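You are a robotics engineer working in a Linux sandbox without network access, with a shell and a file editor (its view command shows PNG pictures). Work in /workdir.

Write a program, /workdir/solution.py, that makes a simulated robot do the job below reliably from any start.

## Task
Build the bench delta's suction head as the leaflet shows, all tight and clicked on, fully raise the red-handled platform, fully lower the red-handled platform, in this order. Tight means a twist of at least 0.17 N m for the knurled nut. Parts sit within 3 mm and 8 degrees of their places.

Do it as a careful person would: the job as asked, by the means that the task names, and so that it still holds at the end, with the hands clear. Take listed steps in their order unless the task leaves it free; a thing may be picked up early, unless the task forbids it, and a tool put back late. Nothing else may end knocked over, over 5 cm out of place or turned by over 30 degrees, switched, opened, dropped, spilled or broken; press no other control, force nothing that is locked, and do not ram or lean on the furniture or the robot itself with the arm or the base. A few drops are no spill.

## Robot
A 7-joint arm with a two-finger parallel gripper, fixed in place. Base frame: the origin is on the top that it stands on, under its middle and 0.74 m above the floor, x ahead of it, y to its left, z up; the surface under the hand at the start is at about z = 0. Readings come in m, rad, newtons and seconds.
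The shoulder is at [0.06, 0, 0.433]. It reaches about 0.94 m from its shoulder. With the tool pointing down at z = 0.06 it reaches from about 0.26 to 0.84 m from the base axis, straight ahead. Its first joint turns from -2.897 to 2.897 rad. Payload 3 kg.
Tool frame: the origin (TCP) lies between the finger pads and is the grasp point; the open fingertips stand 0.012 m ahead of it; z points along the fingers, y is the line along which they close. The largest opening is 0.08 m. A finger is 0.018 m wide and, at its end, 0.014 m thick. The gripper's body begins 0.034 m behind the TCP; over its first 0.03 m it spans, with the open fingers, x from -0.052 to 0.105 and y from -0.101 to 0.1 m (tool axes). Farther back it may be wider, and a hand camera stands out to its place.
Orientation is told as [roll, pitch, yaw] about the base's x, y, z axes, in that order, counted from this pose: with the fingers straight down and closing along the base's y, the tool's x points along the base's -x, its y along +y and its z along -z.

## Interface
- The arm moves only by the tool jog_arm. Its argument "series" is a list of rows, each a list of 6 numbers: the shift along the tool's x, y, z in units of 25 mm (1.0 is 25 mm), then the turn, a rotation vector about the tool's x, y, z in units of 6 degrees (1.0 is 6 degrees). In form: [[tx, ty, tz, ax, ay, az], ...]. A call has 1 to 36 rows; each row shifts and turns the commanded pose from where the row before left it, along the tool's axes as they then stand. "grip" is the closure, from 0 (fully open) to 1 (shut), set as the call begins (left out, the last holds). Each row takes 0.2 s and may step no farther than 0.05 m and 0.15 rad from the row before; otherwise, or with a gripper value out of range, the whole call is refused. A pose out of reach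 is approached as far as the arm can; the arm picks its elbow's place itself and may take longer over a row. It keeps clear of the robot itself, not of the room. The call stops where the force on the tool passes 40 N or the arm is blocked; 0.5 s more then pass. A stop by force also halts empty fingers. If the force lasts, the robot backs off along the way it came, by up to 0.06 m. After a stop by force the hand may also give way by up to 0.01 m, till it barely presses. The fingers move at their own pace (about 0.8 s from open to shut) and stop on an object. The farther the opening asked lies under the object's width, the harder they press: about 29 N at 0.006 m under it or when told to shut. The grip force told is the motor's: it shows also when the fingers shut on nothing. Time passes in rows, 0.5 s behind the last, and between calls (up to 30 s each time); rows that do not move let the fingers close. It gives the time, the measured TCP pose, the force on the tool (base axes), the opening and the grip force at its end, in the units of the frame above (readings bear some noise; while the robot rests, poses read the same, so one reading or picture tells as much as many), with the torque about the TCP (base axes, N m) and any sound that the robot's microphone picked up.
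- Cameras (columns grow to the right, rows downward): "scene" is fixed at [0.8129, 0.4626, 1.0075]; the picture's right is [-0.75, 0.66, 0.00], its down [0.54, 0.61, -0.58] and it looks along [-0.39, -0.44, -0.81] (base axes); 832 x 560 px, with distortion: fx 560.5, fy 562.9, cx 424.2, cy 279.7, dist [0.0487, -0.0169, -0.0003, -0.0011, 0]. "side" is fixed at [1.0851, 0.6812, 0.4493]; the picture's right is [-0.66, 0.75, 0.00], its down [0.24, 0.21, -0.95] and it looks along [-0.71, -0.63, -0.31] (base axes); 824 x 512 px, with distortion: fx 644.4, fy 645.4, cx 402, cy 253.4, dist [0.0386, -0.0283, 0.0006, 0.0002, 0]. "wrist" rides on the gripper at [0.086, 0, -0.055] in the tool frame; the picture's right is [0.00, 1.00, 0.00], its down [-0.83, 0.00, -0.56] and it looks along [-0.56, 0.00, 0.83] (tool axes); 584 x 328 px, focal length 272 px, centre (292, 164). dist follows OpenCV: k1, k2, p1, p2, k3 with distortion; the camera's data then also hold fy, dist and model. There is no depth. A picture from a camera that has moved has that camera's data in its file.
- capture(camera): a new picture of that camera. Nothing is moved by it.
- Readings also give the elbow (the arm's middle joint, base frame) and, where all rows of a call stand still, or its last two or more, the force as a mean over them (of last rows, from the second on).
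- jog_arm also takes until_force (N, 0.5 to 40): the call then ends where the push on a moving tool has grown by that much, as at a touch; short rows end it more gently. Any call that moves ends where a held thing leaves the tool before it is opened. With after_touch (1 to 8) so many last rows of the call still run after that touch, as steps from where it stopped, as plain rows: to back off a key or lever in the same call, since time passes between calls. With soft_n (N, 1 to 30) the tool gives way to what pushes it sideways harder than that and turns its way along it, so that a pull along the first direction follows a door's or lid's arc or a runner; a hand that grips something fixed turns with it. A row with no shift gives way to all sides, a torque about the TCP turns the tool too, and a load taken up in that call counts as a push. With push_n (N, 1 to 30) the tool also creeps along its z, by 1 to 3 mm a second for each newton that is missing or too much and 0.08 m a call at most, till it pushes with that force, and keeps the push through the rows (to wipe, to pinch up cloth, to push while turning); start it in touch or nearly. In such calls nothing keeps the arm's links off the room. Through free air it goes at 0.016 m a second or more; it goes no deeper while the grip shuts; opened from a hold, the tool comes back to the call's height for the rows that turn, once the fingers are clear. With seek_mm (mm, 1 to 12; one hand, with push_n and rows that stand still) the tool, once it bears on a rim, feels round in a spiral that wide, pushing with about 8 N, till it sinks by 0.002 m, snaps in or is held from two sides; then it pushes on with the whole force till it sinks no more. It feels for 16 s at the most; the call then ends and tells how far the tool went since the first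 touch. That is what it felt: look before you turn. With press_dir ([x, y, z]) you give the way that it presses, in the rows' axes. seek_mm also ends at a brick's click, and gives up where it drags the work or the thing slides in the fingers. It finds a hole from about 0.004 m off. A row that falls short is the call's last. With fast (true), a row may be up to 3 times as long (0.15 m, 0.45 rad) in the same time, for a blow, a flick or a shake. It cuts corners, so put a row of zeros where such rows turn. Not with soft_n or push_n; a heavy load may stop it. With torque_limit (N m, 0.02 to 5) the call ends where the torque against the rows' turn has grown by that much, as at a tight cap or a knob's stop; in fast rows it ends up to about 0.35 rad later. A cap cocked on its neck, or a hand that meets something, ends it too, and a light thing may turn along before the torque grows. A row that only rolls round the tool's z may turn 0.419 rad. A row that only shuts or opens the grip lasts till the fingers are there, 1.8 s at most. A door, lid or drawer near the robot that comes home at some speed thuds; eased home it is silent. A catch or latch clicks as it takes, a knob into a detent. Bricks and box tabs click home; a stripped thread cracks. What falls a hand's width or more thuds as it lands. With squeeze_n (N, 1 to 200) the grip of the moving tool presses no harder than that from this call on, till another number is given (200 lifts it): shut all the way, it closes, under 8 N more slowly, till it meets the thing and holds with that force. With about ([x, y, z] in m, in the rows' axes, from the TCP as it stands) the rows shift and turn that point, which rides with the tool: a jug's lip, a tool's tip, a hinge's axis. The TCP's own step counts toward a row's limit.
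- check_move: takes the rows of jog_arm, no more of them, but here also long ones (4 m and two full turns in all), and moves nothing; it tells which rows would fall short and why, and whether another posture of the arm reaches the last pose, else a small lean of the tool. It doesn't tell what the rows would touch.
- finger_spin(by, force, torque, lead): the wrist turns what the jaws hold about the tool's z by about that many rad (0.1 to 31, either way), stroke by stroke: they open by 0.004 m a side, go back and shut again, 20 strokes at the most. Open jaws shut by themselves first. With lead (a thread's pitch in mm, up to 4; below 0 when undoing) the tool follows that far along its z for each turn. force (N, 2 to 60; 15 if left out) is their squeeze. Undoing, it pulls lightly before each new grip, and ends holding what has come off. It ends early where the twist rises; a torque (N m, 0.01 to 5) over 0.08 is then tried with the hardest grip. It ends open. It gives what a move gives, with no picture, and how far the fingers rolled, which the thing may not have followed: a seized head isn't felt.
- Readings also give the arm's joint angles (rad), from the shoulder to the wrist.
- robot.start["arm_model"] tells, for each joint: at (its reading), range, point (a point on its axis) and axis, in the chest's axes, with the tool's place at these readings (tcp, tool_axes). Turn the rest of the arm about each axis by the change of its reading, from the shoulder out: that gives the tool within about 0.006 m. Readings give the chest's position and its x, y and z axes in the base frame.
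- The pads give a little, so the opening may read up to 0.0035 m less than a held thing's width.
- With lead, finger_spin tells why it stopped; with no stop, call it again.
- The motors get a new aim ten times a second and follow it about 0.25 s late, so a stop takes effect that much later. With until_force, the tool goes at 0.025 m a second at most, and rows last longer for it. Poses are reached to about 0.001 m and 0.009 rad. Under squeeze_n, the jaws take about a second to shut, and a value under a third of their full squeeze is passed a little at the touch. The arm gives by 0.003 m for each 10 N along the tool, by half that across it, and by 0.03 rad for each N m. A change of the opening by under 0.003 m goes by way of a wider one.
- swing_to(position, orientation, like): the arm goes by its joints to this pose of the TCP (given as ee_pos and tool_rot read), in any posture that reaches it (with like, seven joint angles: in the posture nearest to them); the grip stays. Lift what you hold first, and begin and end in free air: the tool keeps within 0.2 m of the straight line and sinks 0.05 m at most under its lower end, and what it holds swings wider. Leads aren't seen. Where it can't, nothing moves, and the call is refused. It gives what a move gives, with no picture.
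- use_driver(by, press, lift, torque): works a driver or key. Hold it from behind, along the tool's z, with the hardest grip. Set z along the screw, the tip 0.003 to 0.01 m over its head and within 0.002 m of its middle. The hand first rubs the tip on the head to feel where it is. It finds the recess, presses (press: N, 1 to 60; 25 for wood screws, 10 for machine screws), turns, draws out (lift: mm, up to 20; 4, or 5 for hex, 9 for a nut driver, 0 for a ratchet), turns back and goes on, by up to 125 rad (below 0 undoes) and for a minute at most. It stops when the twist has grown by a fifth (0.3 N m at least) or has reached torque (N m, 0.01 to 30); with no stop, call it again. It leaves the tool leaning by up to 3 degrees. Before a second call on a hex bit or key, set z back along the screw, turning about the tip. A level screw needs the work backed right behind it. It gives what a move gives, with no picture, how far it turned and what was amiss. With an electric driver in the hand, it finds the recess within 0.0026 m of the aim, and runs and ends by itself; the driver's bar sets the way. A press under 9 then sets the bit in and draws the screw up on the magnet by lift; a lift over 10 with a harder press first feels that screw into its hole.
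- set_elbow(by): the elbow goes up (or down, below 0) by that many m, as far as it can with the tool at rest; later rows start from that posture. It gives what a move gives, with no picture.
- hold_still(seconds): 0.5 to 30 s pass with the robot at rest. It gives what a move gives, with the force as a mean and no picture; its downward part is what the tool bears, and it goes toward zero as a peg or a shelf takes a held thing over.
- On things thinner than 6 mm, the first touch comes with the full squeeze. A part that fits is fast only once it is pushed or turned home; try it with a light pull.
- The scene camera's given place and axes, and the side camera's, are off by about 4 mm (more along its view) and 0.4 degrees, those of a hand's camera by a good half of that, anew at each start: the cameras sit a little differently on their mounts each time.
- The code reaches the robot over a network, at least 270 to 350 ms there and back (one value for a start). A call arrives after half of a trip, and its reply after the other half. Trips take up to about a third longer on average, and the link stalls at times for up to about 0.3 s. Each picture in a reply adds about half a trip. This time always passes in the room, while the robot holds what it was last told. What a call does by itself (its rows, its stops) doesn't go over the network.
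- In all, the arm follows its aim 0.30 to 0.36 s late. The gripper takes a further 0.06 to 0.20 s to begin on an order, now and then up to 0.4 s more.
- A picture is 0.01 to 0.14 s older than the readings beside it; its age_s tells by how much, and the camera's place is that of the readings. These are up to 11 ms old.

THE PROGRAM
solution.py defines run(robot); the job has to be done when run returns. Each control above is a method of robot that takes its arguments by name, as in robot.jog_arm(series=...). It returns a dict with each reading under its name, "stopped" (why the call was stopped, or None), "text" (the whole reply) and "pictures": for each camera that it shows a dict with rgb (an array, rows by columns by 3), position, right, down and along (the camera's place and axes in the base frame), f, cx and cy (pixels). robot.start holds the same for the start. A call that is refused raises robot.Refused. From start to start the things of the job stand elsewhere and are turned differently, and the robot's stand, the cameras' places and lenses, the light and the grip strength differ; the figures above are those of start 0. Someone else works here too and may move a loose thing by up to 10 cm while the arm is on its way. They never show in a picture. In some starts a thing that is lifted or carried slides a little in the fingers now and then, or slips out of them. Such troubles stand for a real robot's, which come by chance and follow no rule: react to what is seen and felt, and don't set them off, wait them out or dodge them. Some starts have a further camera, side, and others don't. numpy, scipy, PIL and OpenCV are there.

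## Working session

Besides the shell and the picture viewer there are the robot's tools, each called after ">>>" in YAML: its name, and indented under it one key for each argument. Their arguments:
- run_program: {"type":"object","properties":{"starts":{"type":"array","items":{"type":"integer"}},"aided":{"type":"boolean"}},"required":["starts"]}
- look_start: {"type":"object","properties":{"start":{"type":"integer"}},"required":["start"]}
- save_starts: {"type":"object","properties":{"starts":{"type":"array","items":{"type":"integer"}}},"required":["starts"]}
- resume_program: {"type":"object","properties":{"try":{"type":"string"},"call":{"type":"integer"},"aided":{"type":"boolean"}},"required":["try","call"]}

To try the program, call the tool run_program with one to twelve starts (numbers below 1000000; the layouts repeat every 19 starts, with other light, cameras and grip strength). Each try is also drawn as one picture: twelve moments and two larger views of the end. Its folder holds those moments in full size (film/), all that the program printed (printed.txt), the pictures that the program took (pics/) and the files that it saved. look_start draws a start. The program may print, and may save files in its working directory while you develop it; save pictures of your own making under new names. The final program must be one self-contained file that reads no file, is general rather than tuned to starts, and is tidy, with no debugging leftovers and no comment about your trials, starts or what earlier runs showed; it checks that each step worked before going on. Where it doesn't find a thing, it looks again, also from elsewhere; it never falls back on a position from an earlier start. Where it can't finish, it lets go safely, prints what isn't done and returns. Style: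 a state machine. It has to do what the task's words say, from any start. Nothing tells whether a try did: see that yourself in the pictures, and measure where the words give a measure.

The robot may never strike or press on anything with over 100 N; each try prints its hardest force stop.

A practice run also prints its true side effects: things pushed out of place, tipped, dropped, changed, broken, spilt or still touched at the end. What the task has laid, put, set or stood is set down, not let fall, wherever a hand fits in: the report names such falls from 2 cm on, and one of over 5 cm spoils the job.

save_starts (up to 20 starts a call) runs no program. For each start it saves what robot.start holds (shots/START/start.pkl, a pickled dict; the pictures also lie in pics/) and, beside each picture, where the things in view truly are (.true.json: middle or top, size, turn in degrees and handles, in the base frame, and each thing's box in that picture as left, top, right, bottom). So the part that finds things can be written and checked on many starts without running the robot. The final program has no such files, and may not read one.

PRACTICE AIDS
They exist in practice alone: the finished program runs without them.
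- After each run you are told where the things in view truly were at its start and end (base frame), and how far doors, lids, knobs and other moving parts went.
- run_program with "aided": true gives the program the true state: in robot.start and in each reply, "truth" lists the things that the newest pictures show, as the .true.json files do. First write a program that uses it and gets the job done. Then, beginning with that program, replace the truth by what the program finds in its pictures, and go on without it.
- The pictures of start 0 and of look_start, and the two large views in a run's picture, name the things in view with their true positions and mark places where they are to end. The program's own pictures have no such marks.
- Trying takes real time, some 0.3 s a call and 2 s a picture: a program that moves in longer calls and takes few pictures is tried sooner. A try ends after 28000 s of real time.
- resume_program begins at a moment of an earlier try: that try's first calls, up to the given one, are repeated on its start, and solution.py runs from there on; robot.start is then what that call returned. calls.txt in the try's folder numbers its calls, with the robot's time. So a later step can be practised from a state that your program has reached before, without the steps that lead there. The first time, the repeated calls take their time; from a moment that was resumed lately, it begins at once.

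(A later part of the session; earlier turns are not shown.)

>>> run_program:
  starts: [0,1,2,5,6,7,9,11,12,15,16,18]
  aided: true

```text
start 0: the program ran to its end; ended at 186 s after 84 calls; force stops 0; side effects: none; picture: runs/015_start0/film.png
truly, at the start (base frame, m): bench delta middle [0.36, -0.085, 0.035], turned 90.0 degrees; star gasket middle [0.449, -0.375, 0.023], turned 89.0 degrees; star manifold middle [0.314, -0.412, 0.014], turned 68.0 degrees; brass filter middle [0.284, 0.16, 0.015], turned 33.0 degrees; brass filter middle [0.338, 0.284, 0.007], turned -101.0 degrees; brass filter middle [0.273, 0.264, 0.015], turned -37.0 degrees; blue ejector middle [0.19, 0.319, 0.007], turned -118.0 degrees; knurled nut middle [0.504, 0.017, 0.007], turned -147.0 degrees; knurled nut middle [0.544, 0.333, 0.007], turned -57.0 degrees; knurled nut middle [0.267, 0.203, 0.015], turned 126.0 degrees; knurled nut middle [0.543, 0.172, 0.007], turned -101.0 degrees; small suction cup middle [0.546, 0.257, 0.014], turned 3.0 degrees; small suction cup middle [0.394, 0.167, 0.022], turned 32.0 degrees; small suction cup middle [0.349, 0.334, 0.014], turned -5.0 degrees; white muffler middle [0.501, 0.161, 0.019], turned 149.0 degrees; red-handled platform middle [0.373, -0.085, 0.137], slid to 0.0001 (shut 0.0, open 0.06)
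truly, at the end (base frame, m): bench delta middle [0.36, -0.085, 0.035], turned 90.0 degrees; star gasket middle [0.449, -0.375, 0.023], turned 89.0 degrees; star manifold middle [0.314, -0.412, 0.014], turned 68.0 degrees; brass filter middle [0.284, 0.16, 0.015], turned 33.0 degrees; brass filter middle [0.338, 0.284, 0.007], turned -101.0 degrees; brass filter middle [0.273, 0.264, 0.015], turned -37.0 degrees; blue ejector middle [0.19, 0.319, 0.007], turned -118.0 degrees; knurled nut middle [0.504, 0.017, 0.007], turned -147.0 degrees; knurled nut middle [0.544, 0.333, 0.007], turned -57.0 degrees; knurled nut middle [0.267, 0.203, 0.015], turned 126.0 degrees; knurled nut middle [0.543, 0.172, 0.007], turned -101.0 degrees; small suction cup middle [0.546, 0.257, 0.014], turned 3.0 degrees; small suction cup middle [0.394, 0.167, 0.022], turned 32.0 degrees; small suction cup middle [0.349, 0.334, 0.014], turned -5.0 degrees; white muffler middle [0.501, 0.161, 0.019], turned 149.0 degrees; red-handled platform middle [0.373, -0.085, 0.137], slid to 0.0001 (shut 0.0, open 0.06)
truly, parts that move: red-handled platform slides from 0 (shut) to 60 (open) mm: 0.1 at the start, 0.1 to 0.1 on the way, 0.1 at the end
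7 views; plat [ 0.36   -0.0851  0.1373] leaflet [-0.1805 -0.3396 -0.1373] mount [-1.6437  0.63    5.8211 -4.2595  1.4641  0.2951 -3.0543] [0.84 1.  ]
refused 0 rt 330

start 1: the program ran to its end; ended at 195 s after 87 calls; force stops 0; side effects: none; picture: runs/015_start1/film.png
truly, at the start (base frame, m): bench delta middle [0.31, -0.135, 0.035], turned 90.0 degrees; star gasket middle [0.42, -0.377, 0.023], turned 89.0 degrees; star manifold middle [0.285, -0.374, 0.026], turned 89.0 degrees; brass filter middle [0.5, 0.162, 0.007], turned 110.0 degrees; brass filter middle [0.373, 0.137, 0.015], turned 169.0 degrees; brass filter middle [0.253, 0.214, 0.015], turned 25.0 degrees; blue ejector middle [0.214, 0.288, 0.007], turned -142.0 degrees; knurled nut middle [0.362, 0.205, 0.015], turned -106.0 degrees; knurled nut middle [0.303, 0.293, 0.007], turned 65.0 degrees; knurled nut middle [0.481, 0.286, 0.007], turned -168.0 degrees; knurled nut middle [0.508, 0.115, 0.007], turned -39.0 degrees; small suction cup middle [0.363, 0.278, 0.014], turned 62.0 degrees; small suction cup middle [0.387, 0.075, 0.022], turned 59.0 degrees; small suction cup middle [0.306, 0.076, 0.022], turned -94.0 degrees; white muffler middle [0.25, 0.094, 0.019], turned -76.0 degrees; red-handled platform middle [0.323, -0.135, 0.137], slid to 0.0001 (shut 0.0, open 0.06)
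truly, at the end (base frame, m): bench delta middle [0.31, -0.135, 0.035], turned 90.0 degrees; star gasket middle [0.42, -0.377, 0.023], turned 89.0 degrees; star manifold middle [0.285, -0.374, 0.026], turned 89.0 degrees; brass filter middle [0.5, 0.162, 0.007], turned 110.0 degrees; brass filter middle [0.373, 0.137, 0.015], turned 169.0 degrees; brass filter middle [0.253, 0.214, 0.015], turned 25.0 degrees; blue ejector middle [0.214, 0.288, 0.007], turned -142.0 degrees; knurled nut middle [0.362, 0.205, 0.015], turned -106.0 degrees; knurled nut middle [0.303, 0.293, 0.007], turned 65.0 degrees; knurled nut middle [0.481, 0.286, 0.007], turned -168.0 degrees; knurled nut middle [0.508, 0.115, 0.007], turned -39.0 degrees; small suction cup middle [0.363, 0.278, 0.014], turned 62.0 degrees; small suction cup middle [0.387, 0.075, 0.022], turned 59.0 degrees; small suction cup middle [0.306, 0.076, 0.022], turned -94.0 degrees; white muffler middle [0.25, 0.094, 0.019], turned -76.0 degrees; red-handled platform middle [0.323, -0.135, 0.137], slid to 0.0001 (shut 0.0, open 0.06)
truly, parts that move: red-handled platform slides from 0 (shut) to 60 (open) mm: 0.1 at the start, 0.1 to 0.1 on the way, 0.1 at the end
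7 views; plat [ 0.3099 -0.135   0.1377] leaflet [-0.1894 -0.2681 -0.1377] mount [-0.2385 -0.2744 -3.0584  1.2235 -0.0041  0.2646 -2.2541] [0.85 1.  ]
refused 0 rt 355

start 2: the program ran to its end; ended at 180 s after 83 calls; force stops 0; side effects: none; picture: runs/015_start2/film.png
truly, at the start (base frame, m): bench delta middle [0.31, -0.185, 0.035], turned 90.0 degrees; star gasket middle [0.387, -0.482, 0.023], turned 80.0 degrees; star manifold middle [0.254, -0.458, 0.026], turned 80.0 degrees; brass filter middle [0.24, 0.238, 0.007], turned 46.0 degrees; brass filter middle [0.24, 0.178, 0.008], turned -15.0 degrees; brass filter middle [0.464, -0.088, 0.007], turned 146.0 degrees; blue ejector middle [0.435, -0.018, 0.015], turned -14.0 degrees; knurled nut middle [0.265, 0.007, 0.015], turned -28.0 degrees; knurled nut middle [0.212, 0.0, 0.015], turned -171.0 degrees; knurled nut middle [0.319, 0.219, 0.007], turned 107.0 degrees; knurled nut middle [0.496, -0.029, 0.007], turned 8.0 degrees; small suction cup middle [0.354, 0.094, 0.022], turned -84.0 degrees; small suction cup middle [0.377, 0.215, 0.014], turned -124.0 degrees; small suction cup middle [0.342, 0.028, 0.022], turned 154.0 degrees; white muffler middle [0.431, 0.178, 0.011], turned 36.0 degrees; red-handled platform middle [0.323, -0.185, 0.137], slid to 0.0001 (shut 0.0, open 0.06)
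truly, at the end (base frame, m): bench delta middle [0.31, -0.185, 0.035], turned 90.0 degrees; star gasket middle [0.387, -0.482, 0.023], turned 80.0 degrees; star manifold middle [0.254, -0.458, 0.026], turned 80.0 degrees; brass filter middle [0.24, 0.238, 0.007], turned 46.0 degrees; brass filter middle [0.24, 0.178, 0.008], turned -15.0 degrees; brass filter middle [0.464, -0.088, 0.007], turned 146.0 degrees; blue ejector middle [0.435, -0.018, 0.015], turned -14.0 degrees; knurled nut middle [0.265, 0.007, 0.015], turned -28.0 degrees; knurled nut middle [0.212, 0.0, 0.015], turned -171.0 degrees; knurled nut middle [0.319, 0.219, 0.007], turned 107.0 degrees; knurled nut middle [0.496, -0.029, 0.007], turned 8.0 degrees; small suction cup middle [0.354, 0.094, 0.022], turned -84.0 degrees; small suction cup middle [0.377, 0.215, 0.014], turned -124.0 degrees; small suction cup middle [0.342, 0.028, 0.022], turned 154.0 degrees; white muffler middle [0.431, 0.178, 0.011], turned 36.0 degrees; red-handled platform middle [0.323, -0.185, 0.137], slid to 0.0001 (shut 0.0, open 0.06)
truly, parts that move: red-handled platform slides from 0 (shut) to 60 (open) mm: 0.1 at the start, 0.1 to 0.1 on the way, 0.1 at the end
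5 views; plat [ 0.3098 -0.185   0.1374] leaflet [-0.1526 -0.3225 -0.1374] mount [-0.4452 -1.5374  0.7972 -3.3422 -4.4702  0.6812 -1.766 ] [0.84 1.  ]
refused 0 rt 323

start 5: the program ran to its end; ended at 187 s after 85 calls; force stops 0; side effects: none; picture: runs/015_start5/film.png
truly, at the start (base frame, m): bench delta middle [0.456, 0.053, 0.035], turned 135.0 degrees; star gasket middle [0.712, -0.051, 0.023], turned 144.0 degrees; star manifold middle [0.633, -0.16, 0.026], turned 144.0 degrees; brass filter middle [0.22, 0.355, 0.007], turned 40.0 degrees; brass filter middle [0.225, 0.124, 0.008], turned -49.0 degrees; brass filter middle [0.21, 0.46, 0.007], turned 78.0 degrees; blue ejector middle [0.392, 0.398, 0.007], turned 152.0 degrees; knurled nut middle [0.502, 0.264, 0.007], turned -19.0 degrees; knurled nut middle [0.312, 0.152, 0.015], turned 68.0 degrees; knurled nut middle [0.317, 0.335, 0.015], turned -76.0 degrees; knurled nut middle [0.42, 0.354, 0.007], turned -166.0 degrees; small suction cup middle [0.355, 0.221, 0.022], turned -1.0 degrees; small suction cup middle [0.243, 0.248, 0.022], turned 128.0 degrees; small suction cup middle [0.24, 0.369, 0.013], turned -136.0 degrees; white muffler middle [0.201, 0.288, 0.019], turned -38.0 degrees; red-handled platform middle [0.465, 0.063, 0.137], slid to 0.0001 (shut 0.0, open 0.06)
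truly, at the end (base frame, m): bench delta middle [0.456, 0.053, 0.035], turned 135.0 degrees; star gasket middle [0.712, -0.051, 0.023], turned 144.0 degrees; star manifold middle [0.633, -0.16, 0.026], turned 144.0 degrees; brass filter middle [0.22, 0.355, 0.007], turned 40.0 degrees; brass filter middle [0.225, 0.124, 0.008], turned -49.0 degrees; brass filter middle [0.21, 0.46, 0.007], turned 78.0 degrees; blue ejector middle [0.392, 0.398, 0.007], turned 152.0 degrees; knurled nut middle [0.502, 0.264, 0.007], turned -19.0 degrees; knurled nut middle [0.312, 0.152, 0.015], turned 68.0 degrees; knurled nut middle [0.317, 0.335, 0.015], turned -76.0 degrees; knurled nut middle [0.42, 0.354, 0.007], turned -166.0 degrees; small suction cup middle [0.355, 0.221, 0.022], turned -1.0 degrees; small suction cup middle [0.243, 0.248, 0.022], turned 128.0 degrees; small suction cup middle [0.24, 0.369, 0.013], turned -136.0 degrees; white muffler middle [0.201, 0.288, 0.019], turned -38.0 degrees; red-handled platform middle [0.465, 0.063, 0.137], slid to 0.0001 (shut 0.0, open 0.06)
truly, parts that move: red-handled platform slides from 0 (shut) to 60 (open) mm: 0.1 at the start, 0.1 to 0.1 on the way, 0.1 at the end
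6 views; plat [0.4558 0.0532 0.137 ] leaflet [-0.197  -0.2533 -0.137 ] mount [-1.3141 -0.0353 -0.4496 -3.3168  1.6768 -0.5314 -3.6655] [0.84 1.  ]
refused 0 rt 228

start 6: the program ran to its end; ended at 194 s after 86 calls; force stops 0; side effects: none; picture: runs/015_start6/film.png
truly, at the start (base frame, m): bench delta middle [0.45, 0.366, 0.035], turned 79.0 degrees; star gasket middle [0.692, 0.396, 0.023], turned 174.0 degrees; star manifold middle [0.763, 0.246, 0.014], turned -133.0 degrees; brass filter middle [0.036, 0.359, 0.007], turned -178.0 degrees; brass filter middle [0.187, 0.474, 0.007], turned 114.0 degrees; brass filter middle [0.029, 0.395, 0.007], turned -165.0 degrees; blue ejector middle [0.25, 0.365, 0.015], turned 102.0 degrees; knurled nut middle [0.185, 0.233, 0.015], turned -103.0 degrees; knurled nut middle [0.258, 0.304, 0.015], turned -17.0 degrees; knurled nut middle [0.273, 0.466, 0.011], turned 123.0 degrees; knurled nut middle [0.129, 0.455, 0.015], turned -130.0 degrees; small suction cup middle [0.136, 0.266, 0.022], turned 113.0 degrees; small suction cup middle [0.203, 0.418, 0.022], turned -60.0 degrees; small suction cup middle [0.035, 0.267, 0.014], turned 138.0 degrees; white muffler middle [0.233, 0.196, 0.008], turned 5.0 degrees; red-handled platform middle [0.463, 0.363, 0.137], slid to 0.0004 (shut 0.0, open 0.06)
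truly, at the end (base frame, m): bench delta middle [0.45, 0.366, 0.035], turned 79.0 degrees; star gasket middle [0.692, 0.396, 0.023], turned 174.0 degrees; star manifold middle [0.763, 0.246, 0.014], turned -133.0 degrees; brass filter middle [0.036, 0.359, 0.007], turned -178.0 degrees; brass filter middle [0.187, 0.474, 0.007], turned 114.0 degrees; brass filter middle [0.029, 0.395, 0.007], turned -165.0 degrees; blue ejector middle [0.25, 0.365, 0.015], turned 102.0 degrees; knurled nut middle [0.185, 0.233, 0.015], turned -103.0 degrees; knurled nut middle [0.258, 0.304, 0.015], turned -17.0 degrees; knurled nut middle [0.273, 0.466, 0.011], turned 123.0 degrees; knurled nut middle [0.129, 0.455, 0.015], turned -130.0 degrees; small suction cup middle [0.136, 0.266, 0.022], turned 113.0 degrees; small suction cup middle [0.203, 0.418, 0.022], turned -60.0 degrees; small suction cup middle [0.035, 0.267, 0.014], turned 138.0 degrees; white muffler middle [0.233, 0.196, 0.008], turned 5.0 degrees; red-handled platform middle [0.463, 0.363, 0.137], slid to 0.0004 (shut 0.0, open 0.06)
truly, parts that move: red-handled platform slides from 0 (shut) to 60 (open) mm: 0.4 at the start, 0.4 to 0.4 on the way, 0.4 at the end
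6 views; plat [0.4499 0.3661 0.1376] leaflet [ 0.3212 -0.1802 -0.1376] mount [-0.6701  0.7847 -1.6064 -4.1641 -2.4988  3.789  -1.5089] [0.86 1.  ]
refused 0 rt 236

start 7: the program ran to its end; ended at 180 s after 80 calls; force stops 0; side effects: none; picture: runs/015_start7/film.png
truly, at the start (base frame, m): bench delta middle [0.315, 0.195, 0.035], turned 135.0 degrees; star gasket middle [0.587, 0.07, 0.023], turned 130.0 degrees; star manifold middle [0.483, -0.017, 0.026], turned 130.0 degrees; brass filter middle [0.008, 0.34, 0.008], turned 129.0 degrees; brass filter middle [0.138, 0.354, 0.015], turned 134.0 degrees; brass filter middle [0.385, 0.368, 0.007], turned -171.0 degrees; blue ejector middle [0.046, 0.539, 0.007], turned 16.0 degrees; knurled nut middle [0.342, 0.43, 0.007], turned -133.0 degrees; knurled nut middle [0.228, 0.547, 0.007], turned 111.0 degrees; knurled nut middle [0.194, 0.432, 0.015], turned -19.0 degrees; knurled nut middle [0.157, 0.585, 0.007], turned 1.0 degrees; small suction cup middle [-0.001, 0.474, 0.014], turned -90.0 degrees; small suction cup middle [0.075, 0.589, 0.014], turned -174.0 degrees; small suction cup middle [0.113, 0.307, 0.022], turned -107.0 degrees; white muffler middle [0.247, 0.494, 0.011], turned -157.0 degrees; red-handled platform middle [0.324, 0.204, 0.137], slid to 0.0001 (shut 0.0, open 0.06)
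truly, at the end (base frame, m): bench delta middle [0.315, 0.195, 0.035], turned 135.0 degrees; star gasket middle [0.587, 0.07, 0.023], turned 130.0 degrees; star manifold middle [0.483, -0.017, 0.026], turned 130.0 degrees; brass filter middle [0.008, 0.34, 0.008], turned 129.0 degrees; brass filter middle [0.138, 0.354, 0.015], turned 134.0 degrees; brass filter middle [0.385, 0.368, 0.007], turned -171.0 degrees; blue ejector middle [0.046, 0.539, 0.007], turned 16.0 degrees; knurled nut middle [0.342, 0.43, 0.007], turned -133.0 degrees; knurled nut middle [0.228, 0.547, 0.007], turned 111.0 degrees; knurled nut middle [0.194, 0.432, 0.015], turned -19.0 degrees; knurled nut middle [0.157, 0.585, 0.007], turned 1.0 degrees; small suction cup middle [-0.001, 0.474, 0.014], turned -90.0 degrees; small suction cup middle [0.075, 0.589, 0.014], turned -174.0 degrees; small suction cup middle [0.113, 0.307, 0.022], turned -107.0 degrees; white muffler middle [0.247, 0.494, 0.011], turned -157.0 degrees; red-handled platform middle [0.324, 0.204, 0.137], slid to 0.0001 (shut 0.0, open 0.06)
truly, parts that move: red-handled platform slides from 0 (shut) to 60 (open) mm: 0.1 at the start, 0.1 to 0.1 on the way, 0.1 at the end
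5 views; plat [0.3143 0.1944 0.1376] leaflet [-0.1498 -0.2866 -0.1376] mount [ 1.9708  0.4092 -1.1774  1.7077  2.4021 -5.0009 -4.6528] [0.85 1.  ]
refused 0 rt 217

start 9: the program ran to its end; ended at 217 s after 95 calls; force stops 0; side effects: none; picture: runs/015_start9/film.png
truly, at the start (base frame, m): bench delta middle [0.26, -0.185, 0.035], turned 90.0 degrees; star gasket middle [0.327, -0.431, 0.023], turned 103.0 degrees; star manifold middle [0.195, -0.461, 0.026], turned 103.0 degrees; brass filter middle [0.284, 0.203, 0.007], turned -8.0 degrees; brass filter middle [0.454, -0.192, 0.007], turned -3.0 degrees; brass filter middle [0.354, 0.144, 0.015], turned 0.0 degrees; blue ejector middle [0.416, 0.077, 0.015], turned -104.0 degrees; knurled nut middle [0.154, 0.235, 0.007], turned 94.0 degrees; knurled nut middle [0.478, 0.011, 0.007], turned -11.0 degrees; knurled nut middle [0.441, -0.133, 0.007], turned 33.0 degrees; knurled nut middle [0.282, 0.099, 0.015], turned -177.0 degrees; small suction cup middle [0.24, 0.124, 0.022], turned -5.0 degrees; small suction cup middle [0.259, 0.023, 0.022], turned -87.0 degrees; small suction cup middle [0.317, 0.027, 0.022], turned 37.0 degrees; white muffler middle [0.391, 0.247, 0.011], turned -138.0 degrees; red-handled platform middle [0.273, -0.185, 0.137], slid to 0.0001 (shut 0.0, open 0.06)
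truly, at the end (base frame, m): bench delta middle [0.286, -0.151, 0.035], turned 118.0 degrees; star gasket middle [0.327, -0.431, 0.023], turned 103.0 degrees; star manifold middle [0.195, -0.461, 0.026], turned 103.0 degrees; brass filter middle [0.284, 0.203, 0.007], turned -8.0 degrees; brass filter middle [0.454, -0.192, 0.007], turned -3.0 degrees; brass filter middle [0.354, 0.144, 0.015], turned 0.0 degrees; blue ejector middle [0.416, 0.077, 0.015], turned -104.0 degrees; knurled nut middle [0.154, 0.235, 0.007], turned 94.0 degrees; knurled nut middle [0.478, 0.011, 0.007], turned -11.0 degrees; knurled nut middle [0.441, -0.133, 0.007], turned 33.0 degrees; knurled nut middle [0.282, 0.099, 0.015], turned -177.0 degrees; small suction cup middle [0.24, 0.124, 0.022], turned -5.0 degrees; small suction cup middle [0.259, 0.023, 0.022], turned -87.0 degrees; small suction cup middle [0.317, 0.027, 0.022], turned 37.0 degrees; white muffler middle [0.391, 0.247, 0.011], turned -138.0 degrees; red-handled platform middle [0.298, -0.144, 0.147], slid to 0.0103 (shut 0.0, open 0.06)
truly, parts that move: red-handled platform slides from 0 (shut) to 60 (open) mm: 0.1 at the start, 0.1 to 10.3 on the way, 10.3 at the end
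6 views; plat [ 0.2598 -0.1848  0.1373] leaflet [-0.2051 -0.3031 -0.1373] mount [ 3.193   1.0042  1.3992 -1.7417 -0.6549 -4.5904 -1.8402] [0.85 1.  ]
refused 0 rt 352

start 11: the program ran to its end; ended at 184 s after 83 calls; force stops 0; side effects: none; picture: runs/015_start11/film.png
truly, at the start (base frame, m): bench delta middle [0.527, -0.017, 0.035], turned 135.0 degrees; star gasket middle [0.758, -0.146, 0.023], turned 139.0 degrees; star manifold middle [0.699, -0.297, 0.014], turned -47.0 degrees; brass filter middle [0.244, 0.271, 0.007], turned -21.0 degrees; brass filter middle [0.634, 0.128, 0.007], turned 171.0 degrees; brass filter middle [0.363, 0.37, 0.007], turned 38.0 degrees; blue ejector middle [0.56, 0.163, 0.007], turned -141.0 degrees; knurled nut middle [0.478, 0.26, 0.011], turned -146.0 degrees; knurled nut middle [0.27, 0.346, 0.007], turned 88.0 degrees; knurled nut middle [0.533, 0.238, 0.007], turned -71.0 degrees; knurled nut middle [0.221, 0.206, 0.007], turned 30.0 degrees; small suction cup middle [0.163, 0.197, 0.014], turned -59.0 degrees; small suction cup middle [0.303, 0.109, 0.022], turned 5.0 degrees; small suction cup middle [0.433, 0.354, 0.014], turned 74.0 degrees; white muffler middle [0.385, 0.124, 0.019], turned -100.0 degrees; red-handled platform middle [0.536, -0.008, 0.137], slid to 0.0001 (shut 0.0, open 0.06)
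truly, at the end (base frame, m): bench delta middle [0.527, -0.017, 0.035], turned 135.0 degrees; star gasket middle [0.758, -0.146, 0.023], turned 139.0 degrees; star manifold middle [0.699, -0.297, 0.014], turned -47.0 degrees; brass filter middle [0.244, 0.271, 0.007], turned -21.0 degrees; brass filter middle [0.634, 0.128, 0.007], turned 171.0 degrees; brass filter middle [0.363, 0.37, 0.007], turned 38.0 degrees; blue ejector middle [0.56, 0.163, 0.007], turned -141.0 degrees; knurled nut middle [0.478, 0.26, 0.011], turned -146.0 degrees; knurled nut middle [0.27, 0.346, 0.007], turned 88.0 degrees; knurled nut middle [0.533, 0.238, 0.007], turned -71.0 degrees; knurled nut middle [0.221, 0.206, 0.007], turned 30.0 degrees; small suction cup middle [0.163, 0.197, 0.014], turned -59.0 degrees; small suction cup middle [0.303, 0.109, 0.022], turned 5.0 degrees; small suction cup middle [0.433, 0.354, 0.014], turned 74.0 degrees; white muffler middle [0.385, 0.124, 0.019], turned -100.0 degrees; red-handled platform middle [0.536, -0.008, 0.137], slid to 0.0001 (shut 0.0, open 0.06)
truly, parts that move: red-handled platform slides from 0 (shut) to 60 (open) mm: 0.1 at the start, 0.1 to 0.1 on the way, 0.1 at the end
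5 views; plat [ 0.5267 -0.0173  0.1365] leaflet [-0.1861 -0.3537 -0.1365] mount [-1.5278  0.0833 -3.8106 -0.922  -1.6873 -0.2732 -2.1955] [0.86 1.  ]
refused 0 rt 330

start 12: the program ran to its end; ended at 196 s after 91 calls; force stops 0; side effects: none; picture: runs/015_start12/film.png
truly, at the start (base frame, m): bench delta middle [0.392, -0.265, 0.035], turned -45.0 degrees; star gasket middle [0.172, -0.174, 0.023], turned -44.0 degrees; star manifold middle [0.287, -0.063, 0.014], turned 48.0 degrees; brass filter middle [0.252, -0.343, 0.007], turned 48.0 degrees; brass filter middle [0.618, -0.447, 0.015], turned -119.0 degrees; brass filter middle [0.327, -0.461, 0.007], turned -3.0 degrees; blue ejector middle [0.638, -0.488, 0.015], turned -65.0 degrees; knurled nut middle [0.582, -0.479, 0.015], turned 39.0 degrees; knurled nut middle [0.36, -0.513, 0.007], turned 103.0 degrees; knurled nut middle [0.748, -0.413, 0.007], turned -54.0 degrees; knurled nut middle [0.695, -0.537, 0.007], turned -75.0 degrees; small suction cup middle [0.581, -0.646, 0.014], turned -118.0 degrees; small suction cup middle [0.472, -0.591, 0.014], turned 64.0 degrees; small suction cup middle [0.596, -0.541, 0.022], turned -113.0 degrees; white muffler middle [0.504, -0.634, 0.011], turned -103.0 degrees; red-handled platform middle [0.383, -0.275, 0.137], slid to 0.0001 (shut 0.0, open 0.06)
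truly, at the end (base frame, m): bench delta middle [0.392, -0.265, 0.035], turned -45.0 degrees; star gasket middle [0.172, -0.174, 0.023], turned -44.0 degrees; star manifold middle [0.287, -0.063, 0.014], turned 48.0 degrees; brass filter middle [0.252, -0.343, 0.007], turned 48.0 degrees; brass filter middle [0.618, -0.447, 0.015], turned -119.0 degrees; brass filter middle [0.327, -0.461, 0.007], turned -3.0 degrees; blue ejector middle [0.638, -0.488, 0.015], turned -65.0 degrees; knurled nut middle [0.582, -0.479, 0.015], turned 39.0 degrees; knurled nut middle [0.36, -0.513, 0.007], turned 103.0 degrees; knurled nut middle [0.748, -0.413, 0.007], turned -54.0 degrees; knurled nut middle [0.695, -0.537, 0.007], turned -75.0 degrees; small suction cup middle [0.628, -0.689, 0.014], turned -144.0 degrees; small suction cup middle [0.472, -0.591, 0.014], turned 64.0 degrees; small suction cup middle [0.596, -0.541, 0.022], turned -113.0 degrees; white muffler middle [0.504, -0.634, 0.011], turned -103.0 degrees; red-handled platform middle [0.383, -0.275, 0.137], slid to 0.0001 (shut 0.0, open 0.06)
truly, parts that move: red-handled platform slides from 0 (shut) to 60 (open) mm: 0.1 at the start, 0.1 to 0.1 on the way, 0.1 at the end
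6 views; plat [ 0.3924 -0.2652  0.1376] leaflet [-0.1708 -0.2995 -0.1376] mount [ 1.3632  0.4026 -4.0606 -0.7151 -2.6369  4.324  -1.2208] [0.84 1.  ]
refused 0 rt 343

start 15: the program ran to its end; ended at 212 s after 92 calls; force stops 0; side effects: none; picture: runs/015_start15/film.png
truly, at the start (base frame, m): bench delta middle [0.31, -0.185, 0.035], turned 90.0 degrees; star gasket middle [0.378, -0.452, 0.023], turned 96.0 degrees; star manifold middle [0.26, -0.542, 0.014], turned 8.0 degrees; brass filter middle [0.431, 0.045, 0.015], turned -22.0 degrees; brass filter middle [0.172, 0.142, 0.007], turned 13.0 degrees; brass filter middle [0.189, 0.238, 0.007], turned 161.0 degrees; blue ejector middle [0.364, 0.166, 0.015], turned 3.0 degrees; knurled nut middle [0.504, 0.079, 0.007], turned 79.0 degrees; knurled nut middle [0.507, 0.175, 0.007], turned -179.0 degrees; knurled nut middle [0.493, 0.017, 0.007], turned 134.0 degrees; knurled nut middle [0.277, 0.155, 0.015], turned 86.0 degrees; small suction cup middle [0.296, 0.018, 0.022], turned -158.0 degrees; small suction cup middle [0.371, 0.031, 0.022], turned -164.0 degrees; small suction cup middle [0.463, -0.097, 0.014], turned 105.0 degrees; white muffler middle [0.432, 0.207, 0.011], turned 97.0 degrees; red-handled platform middle [0.323, -0.185, 0.137], slid to 0.0001 (shut 0.0, open 0.06)
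truly, at the end (base frame, m): bench delta middle [0.31, -0.185, 0.035], turned 90.0 degrees; star gasket middle [0.378, -0.452, 0.023], turned 96.0 degrees; star manifold middle [0.26, -0.542, 0.014], turned 8.0 degrees; brass filter middle [0.431, 0.045, 0.015], turned -22.0 degrees; brass filter middle [0.172, 0.142, 0.007], turned 13.0 degrees; brass filter middle [0.189, 0.238, 0.007], turned 161.0 degrees; blue ejector middle [0.364, 0.166, 0.015], turned 3.0 degrees; knurled nut middle [0.504, 0.079, 0.007], turned 79.0 degrees; knurled nut middle [0.507, 0.175, 0.007], turned -179.0 degrees; knurled nut middle [0.493, 0.017, 0.007], turned 134.0 degrees; knurled nut middle [0.277, 0.155, 0.015], turned 86.0 degrees; small suction cup middle [0.296, 0.018, 0.022], turned -158.0 degrees; small suction cup middle [0.371, 0.031, 0.022], turned -164.0 degrees; small suction cup middle [0.463, -0.097, 0.014], turned 105.0 degrees; white muffler middle [0.432, 0.207, 0.011], turned 97.0 degrees; red-handled platform middle [0.323, -0.185, 0.137], slid to 0.0001 (shut 0.0, open 0.06)
truly, parts that move: red-handled platform slides from 0 (shut) to 60 (open) mm: 0.1 at the start, 0.1 to 0.1 on the way, 0.1 at the end
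7 views; plat [ 0.3099 -0.1849  0.1374] leaflet [-0.1855 -0.2045 -0.1374] mount [-0.5281 -0.2083 -0.5829 -4.2694 -6.0065  1.6781 -2.5004] [0.83 1.  ]
refused 0 rt 364

start 16: the program ran to its end; ended at 197 s after 90 calls; force stops 3, the hardest at 40 N; side effects: none; picture: runs/015_start16/film.png
truly, at the start (base frame, m): bench delta middle [0.456, 0.053, 0.035], turned 135.0 degrees; star gasket middle [0.703, -0.093, 0.023], turned 135.0 degrees; star manifold middle [0.607, -0.188, 0.026], turned 135.0 degrees; brass filter middle [0.255, 0.415, 0.007], turned -80.0 degrees; brass filter middle [0.39, 0.335, 0.015], turned 101.0 degrees; brass filter middle [0.196, 0.167, 0.011], turned -140.0 degrees; blue ejector middle [0.445, 0.348, 0.007], turned 46.0 degrees; knurled nut middle [0.51, 0.223, 0.007], turned -144.0 degrees; knurled nut middle [0.3, 0.247, 0.015], turned 31.0 degrees; knurled nut middle [0.32, 0.344, 0.015], turned -84.0 degrees; knurled nut middle [0.355, 0.263, 0.015], turned -151.0 degrees; small suction cup middle [0.225, 0.321, 0.022], turned 50.0 degrees; small suction cup middle [0.138, 0.377, 0.014], turned 73.0 degrees; small suction cup middle [0.176, 0.271, 0.022], turned -49.0 degrees; white muffler middle [0.349, 0.393, 0.011], turned 30.0 degrees; red-handled platform middle [0.465, 0.063, 0.137], slid to 0.0001 (shut 0.0, open 0.06)
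truly, at the end (base frame, m): bench delta middle [0.456, 0.053, 0.035], turned 135.0 degrees; star gasket middle [0.703, -0.093, 0.023], turned 135.0 degrees; star manifold middle [0.607, -0.188, 0.026], turned 135.0 degrees; brass filter middle [0.255, 0.415, 0.007], turned -80.0 degrees; brass filter middle [0.39, 0.335, 0.015], turned 101.0 degrees; brass filter middle [0.196, 0.167, 0.011], turned -140.0 degrees; blue ejector middle [0.445, 0.348, 0.007], turned 46.0 degrees; knurled nut middle [0.51, 0.223, 0.007], turned -144.0 degrees; knurled nut middle [0.3, 0.247, 0.015], turned 31.0 degrees; knurled nut middle [0.32, 0.344, 0.015], turned -84.0 degrees; knurled nut middle [0.355, 0.263, 0.015], turned -151.0 degrees; small suction cup middle [0.225, 0.321, 0.022], turned 50.0 degrees; small suction cup middle [0.138, 0.377, 0.014], turned 73.0 degrees; small suction cup middle [0.176, 0.271, 0.022], turned -49.0 degrees; white muffler middle [0.349, 0.393, 0.011], turned 30.0 degrees; red-handled platform middle [0.465, 0.063, 0.137], slid to 0.0001 (shut 0.0, open 0.06)
truly, parts that move: red-handled platform slides from 0 (shut) to 60 (open) mm: 0.1 at the start, 0.1 to 0.1 on the way, 0.1 at the end
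swing_to the force on the tool passed its limit at 40 N (the readings are from after the 
swing_to the force on the tool passed its limit at 40 N (the readings are from after the 
swing_to the force on the tool passed its limit at 40 N (the readings are from after the 
6 views; plat [0.456  0.0535 0.1369] leaflet [-0.1875 -0.3126 -0.1369] mount [-0.8053 -0.2595  2.1613 -0.0527  0.8869  3.0145 -3.405 ] [0.85 1.  ]
refused 0 rt 234

start 18: the program ran to its end; ended at 187 s after 86 calls; force stops 0; side effects: none; picture: runs/015_start18/film.png
truly, at the start (base frame, m): bench delta middle [0.36, -0.185, 0.035], turned 90.0 degrees; star gasket middle [0.43, -0.474, 0.023], turned 85.0 degrees; star manifold middle [0.296, -0.461, 0.026], turned 85.0 degrees; brass filter middle [0.374, 0.08, 0.015], turned -146.0 degrees; brass filter middle [0.412, 0.085, 0.015], turned 136.0 degrees; brass filter middle [0.55, 0.042, 0.007], turned 78.0 degrees; blue ejector middle [0.369, 0.12, 0.015], turned 84.0 degrees; knurled nut middle [0.491, 0.18, 0.01], turned 168.0 degrees; knurled nut middle [0.558, 0.091, 0.007], turned -154.0 degrees; knurled nut middle [0.519, -0.158, 0.007], turned 102.0 degrees; knurled nut middle [0.533, -0.099, 0.007], turned -124.0 degrees; small suction cup middle [0.415, 0.257, 0.014], turned -141.0 degrees; small suction cup middle [0.528, 0.238, 0.014], turned -104.0 degrees; small suction cup middle [0.334, 0.234, 0.014], turned 148.0 degrees; white muffler middle [0.436, 0.132, 0.019], turned 21.0 degrees; red-handled platform middle [0.373, -0.185, 0.137], slid to 0.0001 (shut 0.0, open 0.06)
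truly, at the end (base frame, m): bench delta middle [0.36, -0.185, 0.035], turned 90.0 degrees; star gasket middle [0.43, -0.474, 0.023], turned 85.0 degrees; star manifold middle [0.296, -0.461, 0.026], turned 85.0 degrees; brass filter middle [0.374, 0.08, 0.015], turned -146.0 degrees; brass filter middle [0.412, 0.085, 0.015], turned 136.0 degrees; brass filter middle [0.55, 0.042, 0.007], turned 78.0 degrees; blue ejector middle [0.369, 0.12, 0.015], turned 84.0 degrees; knurled nut middle [0.491, 0.18, 0.01], turned 168.0 degrees; knurled nut middle [0.558, 0.091, 0.007], turned -154.0 degrees; knurled nut middle [0.519, -0.158, 0.007], turned 102.0 degrees; knurled nut middle [0.533, -0.099, 0.007], turned -124.0 degrees; small suction cup middle [0.415, 0.257, 0.014], turned -141.0 degrees; small suction cup middle [0.528, 0.238, 0.014], turned -104.0 degrees; small suction cup middle [0.334, 0.234, 0.014], turned 148.0 degrees; white muffler middle [0.436, 0.132, 0.019], turned 21.0 degrees; red-handled platform middle [0.373, -0.185, 0.137], slid to 0.0001 (shut 0.0, open 0.06)
truly, parts that move: red-handled platform slides from 0 (shut) to 60 (open) mm: 0.1 at the start, 0.1 to 0.1 on the way, 0.1 at the end
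6 views; plat [ 0.3598 -0.1852  0.1365] leaflet [-0.2038 -0.2611 -0.1365] mount [-0.3606 -1.6143  2.458  -0.8439  3.3252 -4.0207 -3.5709] [0.85 1.  ]
refused 0 rt 329
```

```bash
cd /workdir; ls runs/015_start9 runs/015_start9/film; cut -c1-260 runs/015_start16/calls.txt | sed -n 1,100p | grep -n -i -B2 -A2 "stop\|force" | head -60; python - <<'E'
import pickle,numpy as np
np.set_printoptions(precision=3,suppress=True,linewidth=170)
for s in (9,16):
    d=pickle.load(open(f'runs/015_start{s}/data.pkl','rb'))
    for l in d['log']:
        r=l['reading']; t=[t for t in l['truth'] or [] if 'delta' in t['name']]
        print(s,l['tag'],r['time_s'],np.array(r['ee_pos']),np.round(r['joint angles'],2),[ (u['centre'],u['yaw']) for u in t])
E
```

```text
runs/015_start9:
calls.txt
data.pkl
film
film.png
pics
printed.txt
solution.py

runs/015_start9/film:
00_0s.png
01_14s.png
02_35s.png
03_57s.png
04_72s.png
05_93s.png
06_109s.png
07_136s.png
08_152s.png
09_170s.png
10_202s.png
11_217s.png
9 survey 3.9 [ 0.345 -0.333  0.349] [-0.27 -0.08 -0.46  2.36 -0.42  1.16 -0.71] [([0.26, -0.185, 0.035], 90.0)]
9 survey 7.8 [-0.037 -0.395  0.349] [-1.42 -0.06 -0.39  2.31 -0.02  1.32  0.02] [([0.26, -0.185, 0.035], 90.0)]
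9 survey 14.3 [0.326 0.143 0.349] [ 0.54 -0.37 -0.04  2.64 -0.01  1.31  0.01] [([0.26, -0.185, 0.035], 90.0)]
9 survey 20.5 [ 0.255 -0.635  0.349] [-1.28  0.78  0.01  1.07 -0.    1.73  0.  ] [([0.26, -0.185, 0.035], 90.0)]
9 survey 25.1 [-0.072 -0.236  0.349] [-1.99 -0.48 -0.09  2.73 -0.04  1.32  0.04] [([0.26, -0.185, 0.035], 90.0)]
9 survey 37.1 [0.008 0.397 0.436] [ 1.71 -0.52  0.02  2.6  -0.1   0.95 -2.39] [([0.26, -0.185, 0.035], 90.0)]
9 cal 51.8 [ 0.275 -0.203  0.27 ] [-0.67 -0.22 -0.09  2.74 -0.02  1.05  0.01] [([0.26, -0.185, 0.035], 90.0)]
9 cal 57.3 [ 0.277 -0.204  0.269] [-0.08 -0.63 -0.88  2.99 -0.74  0.74 -2.64] [([0.26, -0.185, 0.035], 90.0)]
9 cal 62.0 [ 0.283 -0.178  0.243] [-0.62 -0.28  0.05  2.92 -0.36  0.76 -0.58] [([0.26, -0.185, 0.035], 90.0)]
9 cal 66.5 [ 0.246 -0.241  0.259] [-0.9  -0.31 -0.09  2.89  0.24  0.75 -2.52] [([0.26, -0.185, 0.035], 90.0)]
9 cal 72.2 [ 0.266 -0.2    0.33 ] [-0.84 -0.41 -0.03  2.73  0.16  1.23  0.32] [([0.26, -0.185, 0.035], 90.0)]
9 A knurled nut 13 75.6 [ 0.453 -0.137  0.14 ] [-0.36  0.39  0.02  2.38 -0.01  0.75  0.01] [([0.26, -0.185, 0.035], 90.0)]
9 B knurled nut 13 81.5 [ 0.444 -0.13   0.085] [-0.18  0.5  -0.05  2.6   0.42  0.05  1.78] [([0.26, -0.185, 0.035], 90.0)]
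9 A brass filter 12 87.4 [ 0.465 -0.197  0.14 ] [-0.48  0.46  0.02  2.26 -0.01  0.81  0.01] [([0.26, -0.185, 0.035], 90.0)]
9 B brass filter 12 94.2 [ 0.457 -0.195  0.086] [-0.47  0.52  0.    2.5  -0.03  0.11 -2.6 ] [([0.26, -0.185, 0.035], 90.0)]
9 A knurled nut 11 100.8 [0.491 0.012 0.14 ] [ 0.02  0.42  0.01  2.33 -0.    0.78  0.  ] [([0.286, -0.151, 0.035], 118.0)]
9 B knurled nut 11 104.8 [0.478 0.006 0.085] [ 0.03  0.5  -0.    2.58  0.02  0.06 -1.59] [([0.286, -0.151, 0.035], 118.0)]
9 A blue ejector 10 108.9 [0.428 0.08  0.148] [ 0.2   0.3   0.02  2.52 -0.01  0.71  0.01] [([0.286, -0.151, 0.035], 118.0)]
9 B blue ejector 10 112.9 [0.416 0.073 0.093] [ 0.21  0.43 -0.    2.75  0.01 -0.04 -1.59] [([0.286, -0.151, 0.035], 118.0)]
9 A brass filter 9 116.9 [0.365 0.149 0.148] [ 0.43  0.24  0.02  2.64 -0.    0.65  0.  ] [([0.286, -0.151, 0.035], 118.0)]
9 B brass filter 9 120.9 [0.355 0.14  0.093] [ 0.45  0.4  -0.03  2.85 -0.08 -0.11 -1.52] [([0.286, -0.151, 0.035], 118.0)]
9 A knurled nut 8 125.0 [0.293 0.104 0.148] [ 0.36  0.09  0.05  2.9  -0.01  0.54  0.01] [([0.286, -0.151, 0.035], 118.0)]
9 B knurled nut 8 130.2 [0.286 0.101 0.093] [ 0.26  0.45 -0.06  2.65 -2.44 -0.04 -0.92] [([0.286, -0.151, 0.035], 118.0)]
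9 A small suction cup 7 137.4 [0.25  0.131 0.155] [ 0.19  0.02  0.4   2.98 -0.02  0.53  0.02] [([0.286, -0.151, 0.035], 118.0)]
9 B small suction cup 7 142.7 [0.243 0.127 0.1  ] [ 0.39  0.41 -0.02  2.72 -2.5  -0.01 -0.87] [([0.286, -0.151, 0.035], 118.0)]
9 A brass filter 6 147.8 [0.293 0.211 0.14 ] [ 0.65  0.22  0.08  2.71 -0.04  0.59  0.02] [([0.286, -0.151, 0.035], 118.0)]
9 B brass filter 6 152.0 [0.287 0.2   0.085] [ 0.75  0.44 -0.07  2.9  -0.18 -0.19 -1.45] [([0.286, -0.151, 0.035], 118.0)]
9 A white muffler 5 156.0 [0.401 0.255 0.143] [ 0.61  0.4   0.03  2.35 -0.02  0.78  0.01] [([0.286, -0.151, 0.035], 118.0)]
9 B white muffler 5 160.1 [0.394 0.243 0.089] [ 0.62  0.48  0.    2.6  -0.01  0.06 -1.58] [([0.286, -0.151, 0.035], 118.0)]
9 A small suction cup 4 164.3 [0.33  0.028 0.154] [ 0.04  0.09  0.06  2.85 -0.02  0.58  0.02] [([0.286, -0.151, 0.035], 118.0)]
9 B small suction cup 4 169.2 [0.321 0.028 0.101] [ 0.02  0.44 -0.17  2.65 -2.25 -0.09 -1.12] [([0.286, -0.151, 0.035], 118.0)]
9 A small suction cup 3 173.7 [0.267 0.013 0.155] [-0.31  0.42 -0.02  2.61 -2.65 -0.48 -3.02] [([0.286, -0.151, 0.035], 118.0)]
9 B small suction cup 3 184.7 [0.262 0.026 0.101] [-0.15  0.39  0.04  2.77 -2.58  0.02 -1.31] [([0.286, -0.151, 0.035], 118.0)]
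9 A knurled nut 2 189.9 [0.159 0.247 0.14 ] [ 1.1   0.14  0.08  2.86 -0.03  0.52  0.02] [([0.286, -0.151, 0.035], 118.0)]
9 B knurled nut 2 195.0 [0.156 0.239 0.085] [ 1.02  0.49 -0.06  2.62 -2.38 -0.04 -0.99] [([0.286, -0.151, 0.035], 118.0)]
9 A star gasket 1 205.1 [ 0.334 -0.442  0.155] [-1.02  0.56  0.    2.01  0.    0.96 -0.  ] [([0.286, -0.151, 0.035], 118.0)]
9 B star gasket 1 209.0 [ 0.324 -0.433  0.102] [-1.06  0.56  0.02  2.31 -0.05  0.26 -1.54] [([0.286, -0.151, 0.035], 118.0)]
9 A star manifold 0 212.9 [ 0.198 -0.473  0.159] [-1.28  0.5  -0.    2.11  0.01  0.92 -0.01] [([0.286, -0.151, 0.035], 118.0)]
9 B star manifold 0 216.9 [ 0.192 -0.462  0.104] [-1.29  0.52 -0.    2.4   0.02  0.23 -1.6 ] [([0.286, -0.151, 0.035], 118.0)]
16 survey 4.6 [0.204 0.335 0.349] [ 1.26 -0.18 -0.09  2.45 -0.01  1.31  0.01] [([0.456, 0.053, 0.035], 135.0)]
16 survey 9.2 [ 0.346 -0.124  0.349] [-0.36 -0.34 -0.04  2.61 -0.01  1.31  0.01] [([0.456, 0.053, 0.035], 135.0)]
16 survey 14.3 [ 0.725 -0.176  0.349] [-0.26  0.95  0.01  0.77 -0.01  1.86  0.  ] [([0.456, 0.053, 0.035], 135.0)]
16 survey 18.2 [ 0.38  -0.408  0.349] [-0.96  0.26  0.06  1.89 -0.01  1.43  0.01] [([0.456, 0.053, 0.035], 135.0)]
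16 survey 26.1 [ 0.056 -0.273  0.349] [-1.46 -0.61  0.09  2.86 -0.31  1.19 -0.75] [([0.456, 0.053, 0.035], 135.0)]
16 survey 31.8 [0.465 0.165 0.349] [-0.14  0.04  0.53  2.21 -0.01  1.34  0.01] [([0.456, 0.053, 0.035], 135.0)]
16 cal 42.3 [0.479 0.057 0.27 ] [-0.02  0.12  0.16  2.33 -0.02  1.13  0.01] [([0.456, 0.053, 0.035], 135.0)]
16 cal 47.2 [0.473 0.033 0.269] [ 0.11 -0.1  -0.03  2.68 -0.01  0.56 -2.15] [([0.456, 0.053, 0.035], 135.0)]
16 cal 53.3 [0.458 0.033 0.243] [-0.43 -0.03  0.44  2.66  0.61  0.65  0.92] [([0.456, 0.053, 0.035], 135.0)]
16 cal 60.8 [0.511 0.061 0.258] [ 0.3   0.13 -0.17  2.36  0.03  0.91 -3.16] [([0.456, 0.053, 0.035], 135.0)]
16 cal 66.6 [0.468 0.061 0.329] [-0.23 -0.04  0.45  2.35 -0.17  1.23 -0.35] [([0.456, 0.053, 0.035], 135.0)]
16 A knurled nut 13 71.3 [0.521 0.229 0.14 ] [ 0.43  0.58  0.03  2.02 -0.02  0.92  0.01] [([0.456, 0.053, 0.035], 135.0)]
16 B knurled nut 13 76.8 [0.508 0.227 0.085] [ 0.5   0.6  -0.02  2.31  0.04  0.23  1.56] [([0.456, 0.053, 0.035], 135.0)]
16 A blue ejector 12 82.2 [0.455 0.356 0.14 ] [ 0.7   0.62  0.04  1.95 -0.03  0.96  0.02] [([0.456, 0.053, 0.035], 135.0)]
16 B blue ejector 12 86.1 [0.448 0.345 0.085] [ 0.66  0.62  0.05  2.25 -0.1   0.27 -1.51] [([0.456, 0.053, 0.035], 135.0)]
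16 A brass filter 11 90.1 [0.399 0.344 0.148] [ 0.76  0.5   0.04  2.15 -0.03  0.88  0.02] [([0.456, 0.053, 0.035], 135.0)]
16 B brass filter 11 94.2 [0.393 0.332 0.093] [ 0.79  0.53 -0.    2.43  0.    0.18 -1.58] [([0.456, 0.053, 0.035], 135.0)]
16 A knurled nut 10 98.3 [0.327 0.354 0.148] [ 0.89  0.42  0.03  2.29 -0.02  0.81  0.02] [([0.456, 0.053, 0.035], 135.0)]
16 B knurled nut 10 102.4 [0.323 0.342 0.093] [ 0.87  0.49  0.02  2.55 -0.1   0.1  -1.51] [([0.456, 0.053, 0.035], 135.0)]
16 A white muffler 9 106.4 [0.357 0.403 0.144] [ 0.9   0.54  0.04  2.08 -0.03  0.9   0.01] [([0.456, 0.053, 0.035], 135.0)]
16 B white muffler 9 110.4 [0.353 0.39  0.089] [ 0.86  0.57  0.04  2.36 -0.11  0.21 -1.5 ] [([0.456, 0.053, 0.035], 135.0)]
16 A brass filter 8 114.4 [0.261 0.426 0.139] [ 1.09  0.5   0.04  2.19 -0.03  0.84  0.02] [([0.456, 0.053, 0.035], 135.0)]
16 B brass filter 8 118.3 [0.259 0.414 0.085] [ 1.07  0.55  0.03  2.45 -0.12  0.14 -1.5 ] [([0.456, 0.053, 0.035], 135.0)]
16 A small suction cup 7 122.3 [0.231 0.332 0.155] [ 1.06  0.27  0.03  2.53 -0.02  0.72  0.01] [([0.456, 0.053, 0.035], 135.0)]
16 B small suction cup 7 126.3 [0.229 0.319 0.1  ] [ 1.06  0.4  -0.01  2.76 -0.15 -0.01 -1.47] [([0.456, 0.053, 0.035], 135.0)]
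16 A small suction cup 6 130.3 [0.181 0.282 0.155] [ 1.09  0.16  0.07  2.74 -0.02  0.63  0.01] [([0.456, 0.053, 0.035], 135.0)]
16 B small suction cup 6 134.0 [0.181 0.272 0.1  ] [ 1.27  0.41 -0.35  2.83 -1.09 -0.16 -1.22] [([0.456, 0.053, 0.035], 135.0)]
16 A brass filter 5 139.6 [0.203 0.177 0.143] [ 0.76  0.07  0.12  2.97 -0.02  0.48  0.02] [([0.456, 0.053, 0.035], 135.0)]
16 B brass filter 5 147.1 [0.2   0.166 0.09 ] [ 0.59  0.45  0.04  2.72 -2.5   0.03  0.14] [([0.456, 0.053, 0.035], 135.0)]
16 A knurled nut 4 154.5 [0.309 0.256 0.147] [ 0.73  0.27  0.06  2.58 -0.03  0.68  0.02] [([0.456, 0.053, 0.035], 135.0)]
16 B knurled nut 4 158.5 [0.303 0.244 0.094] [ 0.78  0.41 -0.02  2.8  -0.12 -0.07 -1.49] [([0.456, 0.053, 0.035], 135.0)]
16 A knurled nut 3 162.5 [0.365 0.272 0.148] [ 0.7   0.36  0.03  2.42 -0.01  0.75  0.01] [([0.456, 0.053, 0.035], 135.0)]
16 B knurled nut 3 166.4 [0.358 0.26  0.093] [ 0.7   0.45 -0.    2.66 -0.09  0.04 -1.51] [([0.456, 0.053, 0.035], 135.0)]
16 A small suction cup 2 170.4 [0.14  0.39  0.147] [ 1.3   0.34  0.06  2.45 -0.04  0.74  0.03] [([0.456, 0.053, 0.035], 135.0)]
16 B small suction cup 2 174.4 [0.142 0.376 0.092] [ 1.33  0.45  0.    2.68 -0.09  0.01 -1.51] [([0.456, 0.053, 0.035], 135.0)]
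16 A star manifold 1 183.2 [ 0.619 -0.192  0.159] [-0.35  0.72  0.02  1.7  -0.01  1.11  0.01] [([0.456, 0.053, 0.035], 135.0)]
16 B star manifold 1 188.1 [ 0.606 -0.192  0.105] [-0.4   0.67  0.06  2.06 -0.09  0.41 -1.52] [([0.456, 0.053, 0.035], 135.0)]
16 A star gasket 0 192.1 [ 0.715 -0.095  0.156] [-0.15  0.94  0.02  1.29 -0.01  1.29  0.  ] [([0.456, 0.053, 0.035], 135.0)]
16 B star gasket 0 196.1 [ 0.703 -0.098  0.101] [-0.19  0.82  0.04  1.76 -0.05  0.56 -1.54] [([0.456, 0.053, 0.035], 135.0)]
```

```bash
cd /workdir; sed -n 30,45p runs/015_start9/calls.txt | cut -c1-300; echo; sed -n 8,26p runs/015_start16/calls.txt | cut -c1-300; python - <<'E'
import cv2,numpy as np
a=cv2.imread('runs/015_start9/film/05_93s.png'); b=cv2.imread('runs/015_start9/film/06_109s.png'); print(a.shape)
cv2.imwrite('v/a.png',np.hstack([a,b]) if a.shape[1]<700 else cv2.resize(np.hstack([a,b]),None,fx=0.75,fy=0.75))
E
```

```text
30 75.9 s capture
31 80.0 s swing_to
32 81.5 s swing_to
33 81.8 s capture
34 83.7 s swing_to
35 87.4 s swing_to
36 87.6 s capture
37 92.7 s swing_to
38 94.2 s swing_to
39 94.5 s capture
40 95.9 s jog_arm
41 100.8 s swing_to
42 101.1 s capture
43 104.8 s swing_to
44 105.2 s capture
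45 108.9 s swing_to

8 18.5 s capture
9 21.1 s swing_to
10 22.5 s swing_to
11 23.9 s swing_to
12 26.1 s swing_to
13 26.5 s capture
14 29.3 s swing_to
15 31.8 s swing_to
16 32.1 s capture
17 42.3 s swing_to
18 42.6 s capture
19 47.2 s swing_to
20 47.5 s capture
21 53.3 s swing_to
22 53.6 s capture
23 60.8 s swing_to
24 61.2 s capture
25 66.6 s swing_to
26 67.0 s capture
(400, 640, 3)
```

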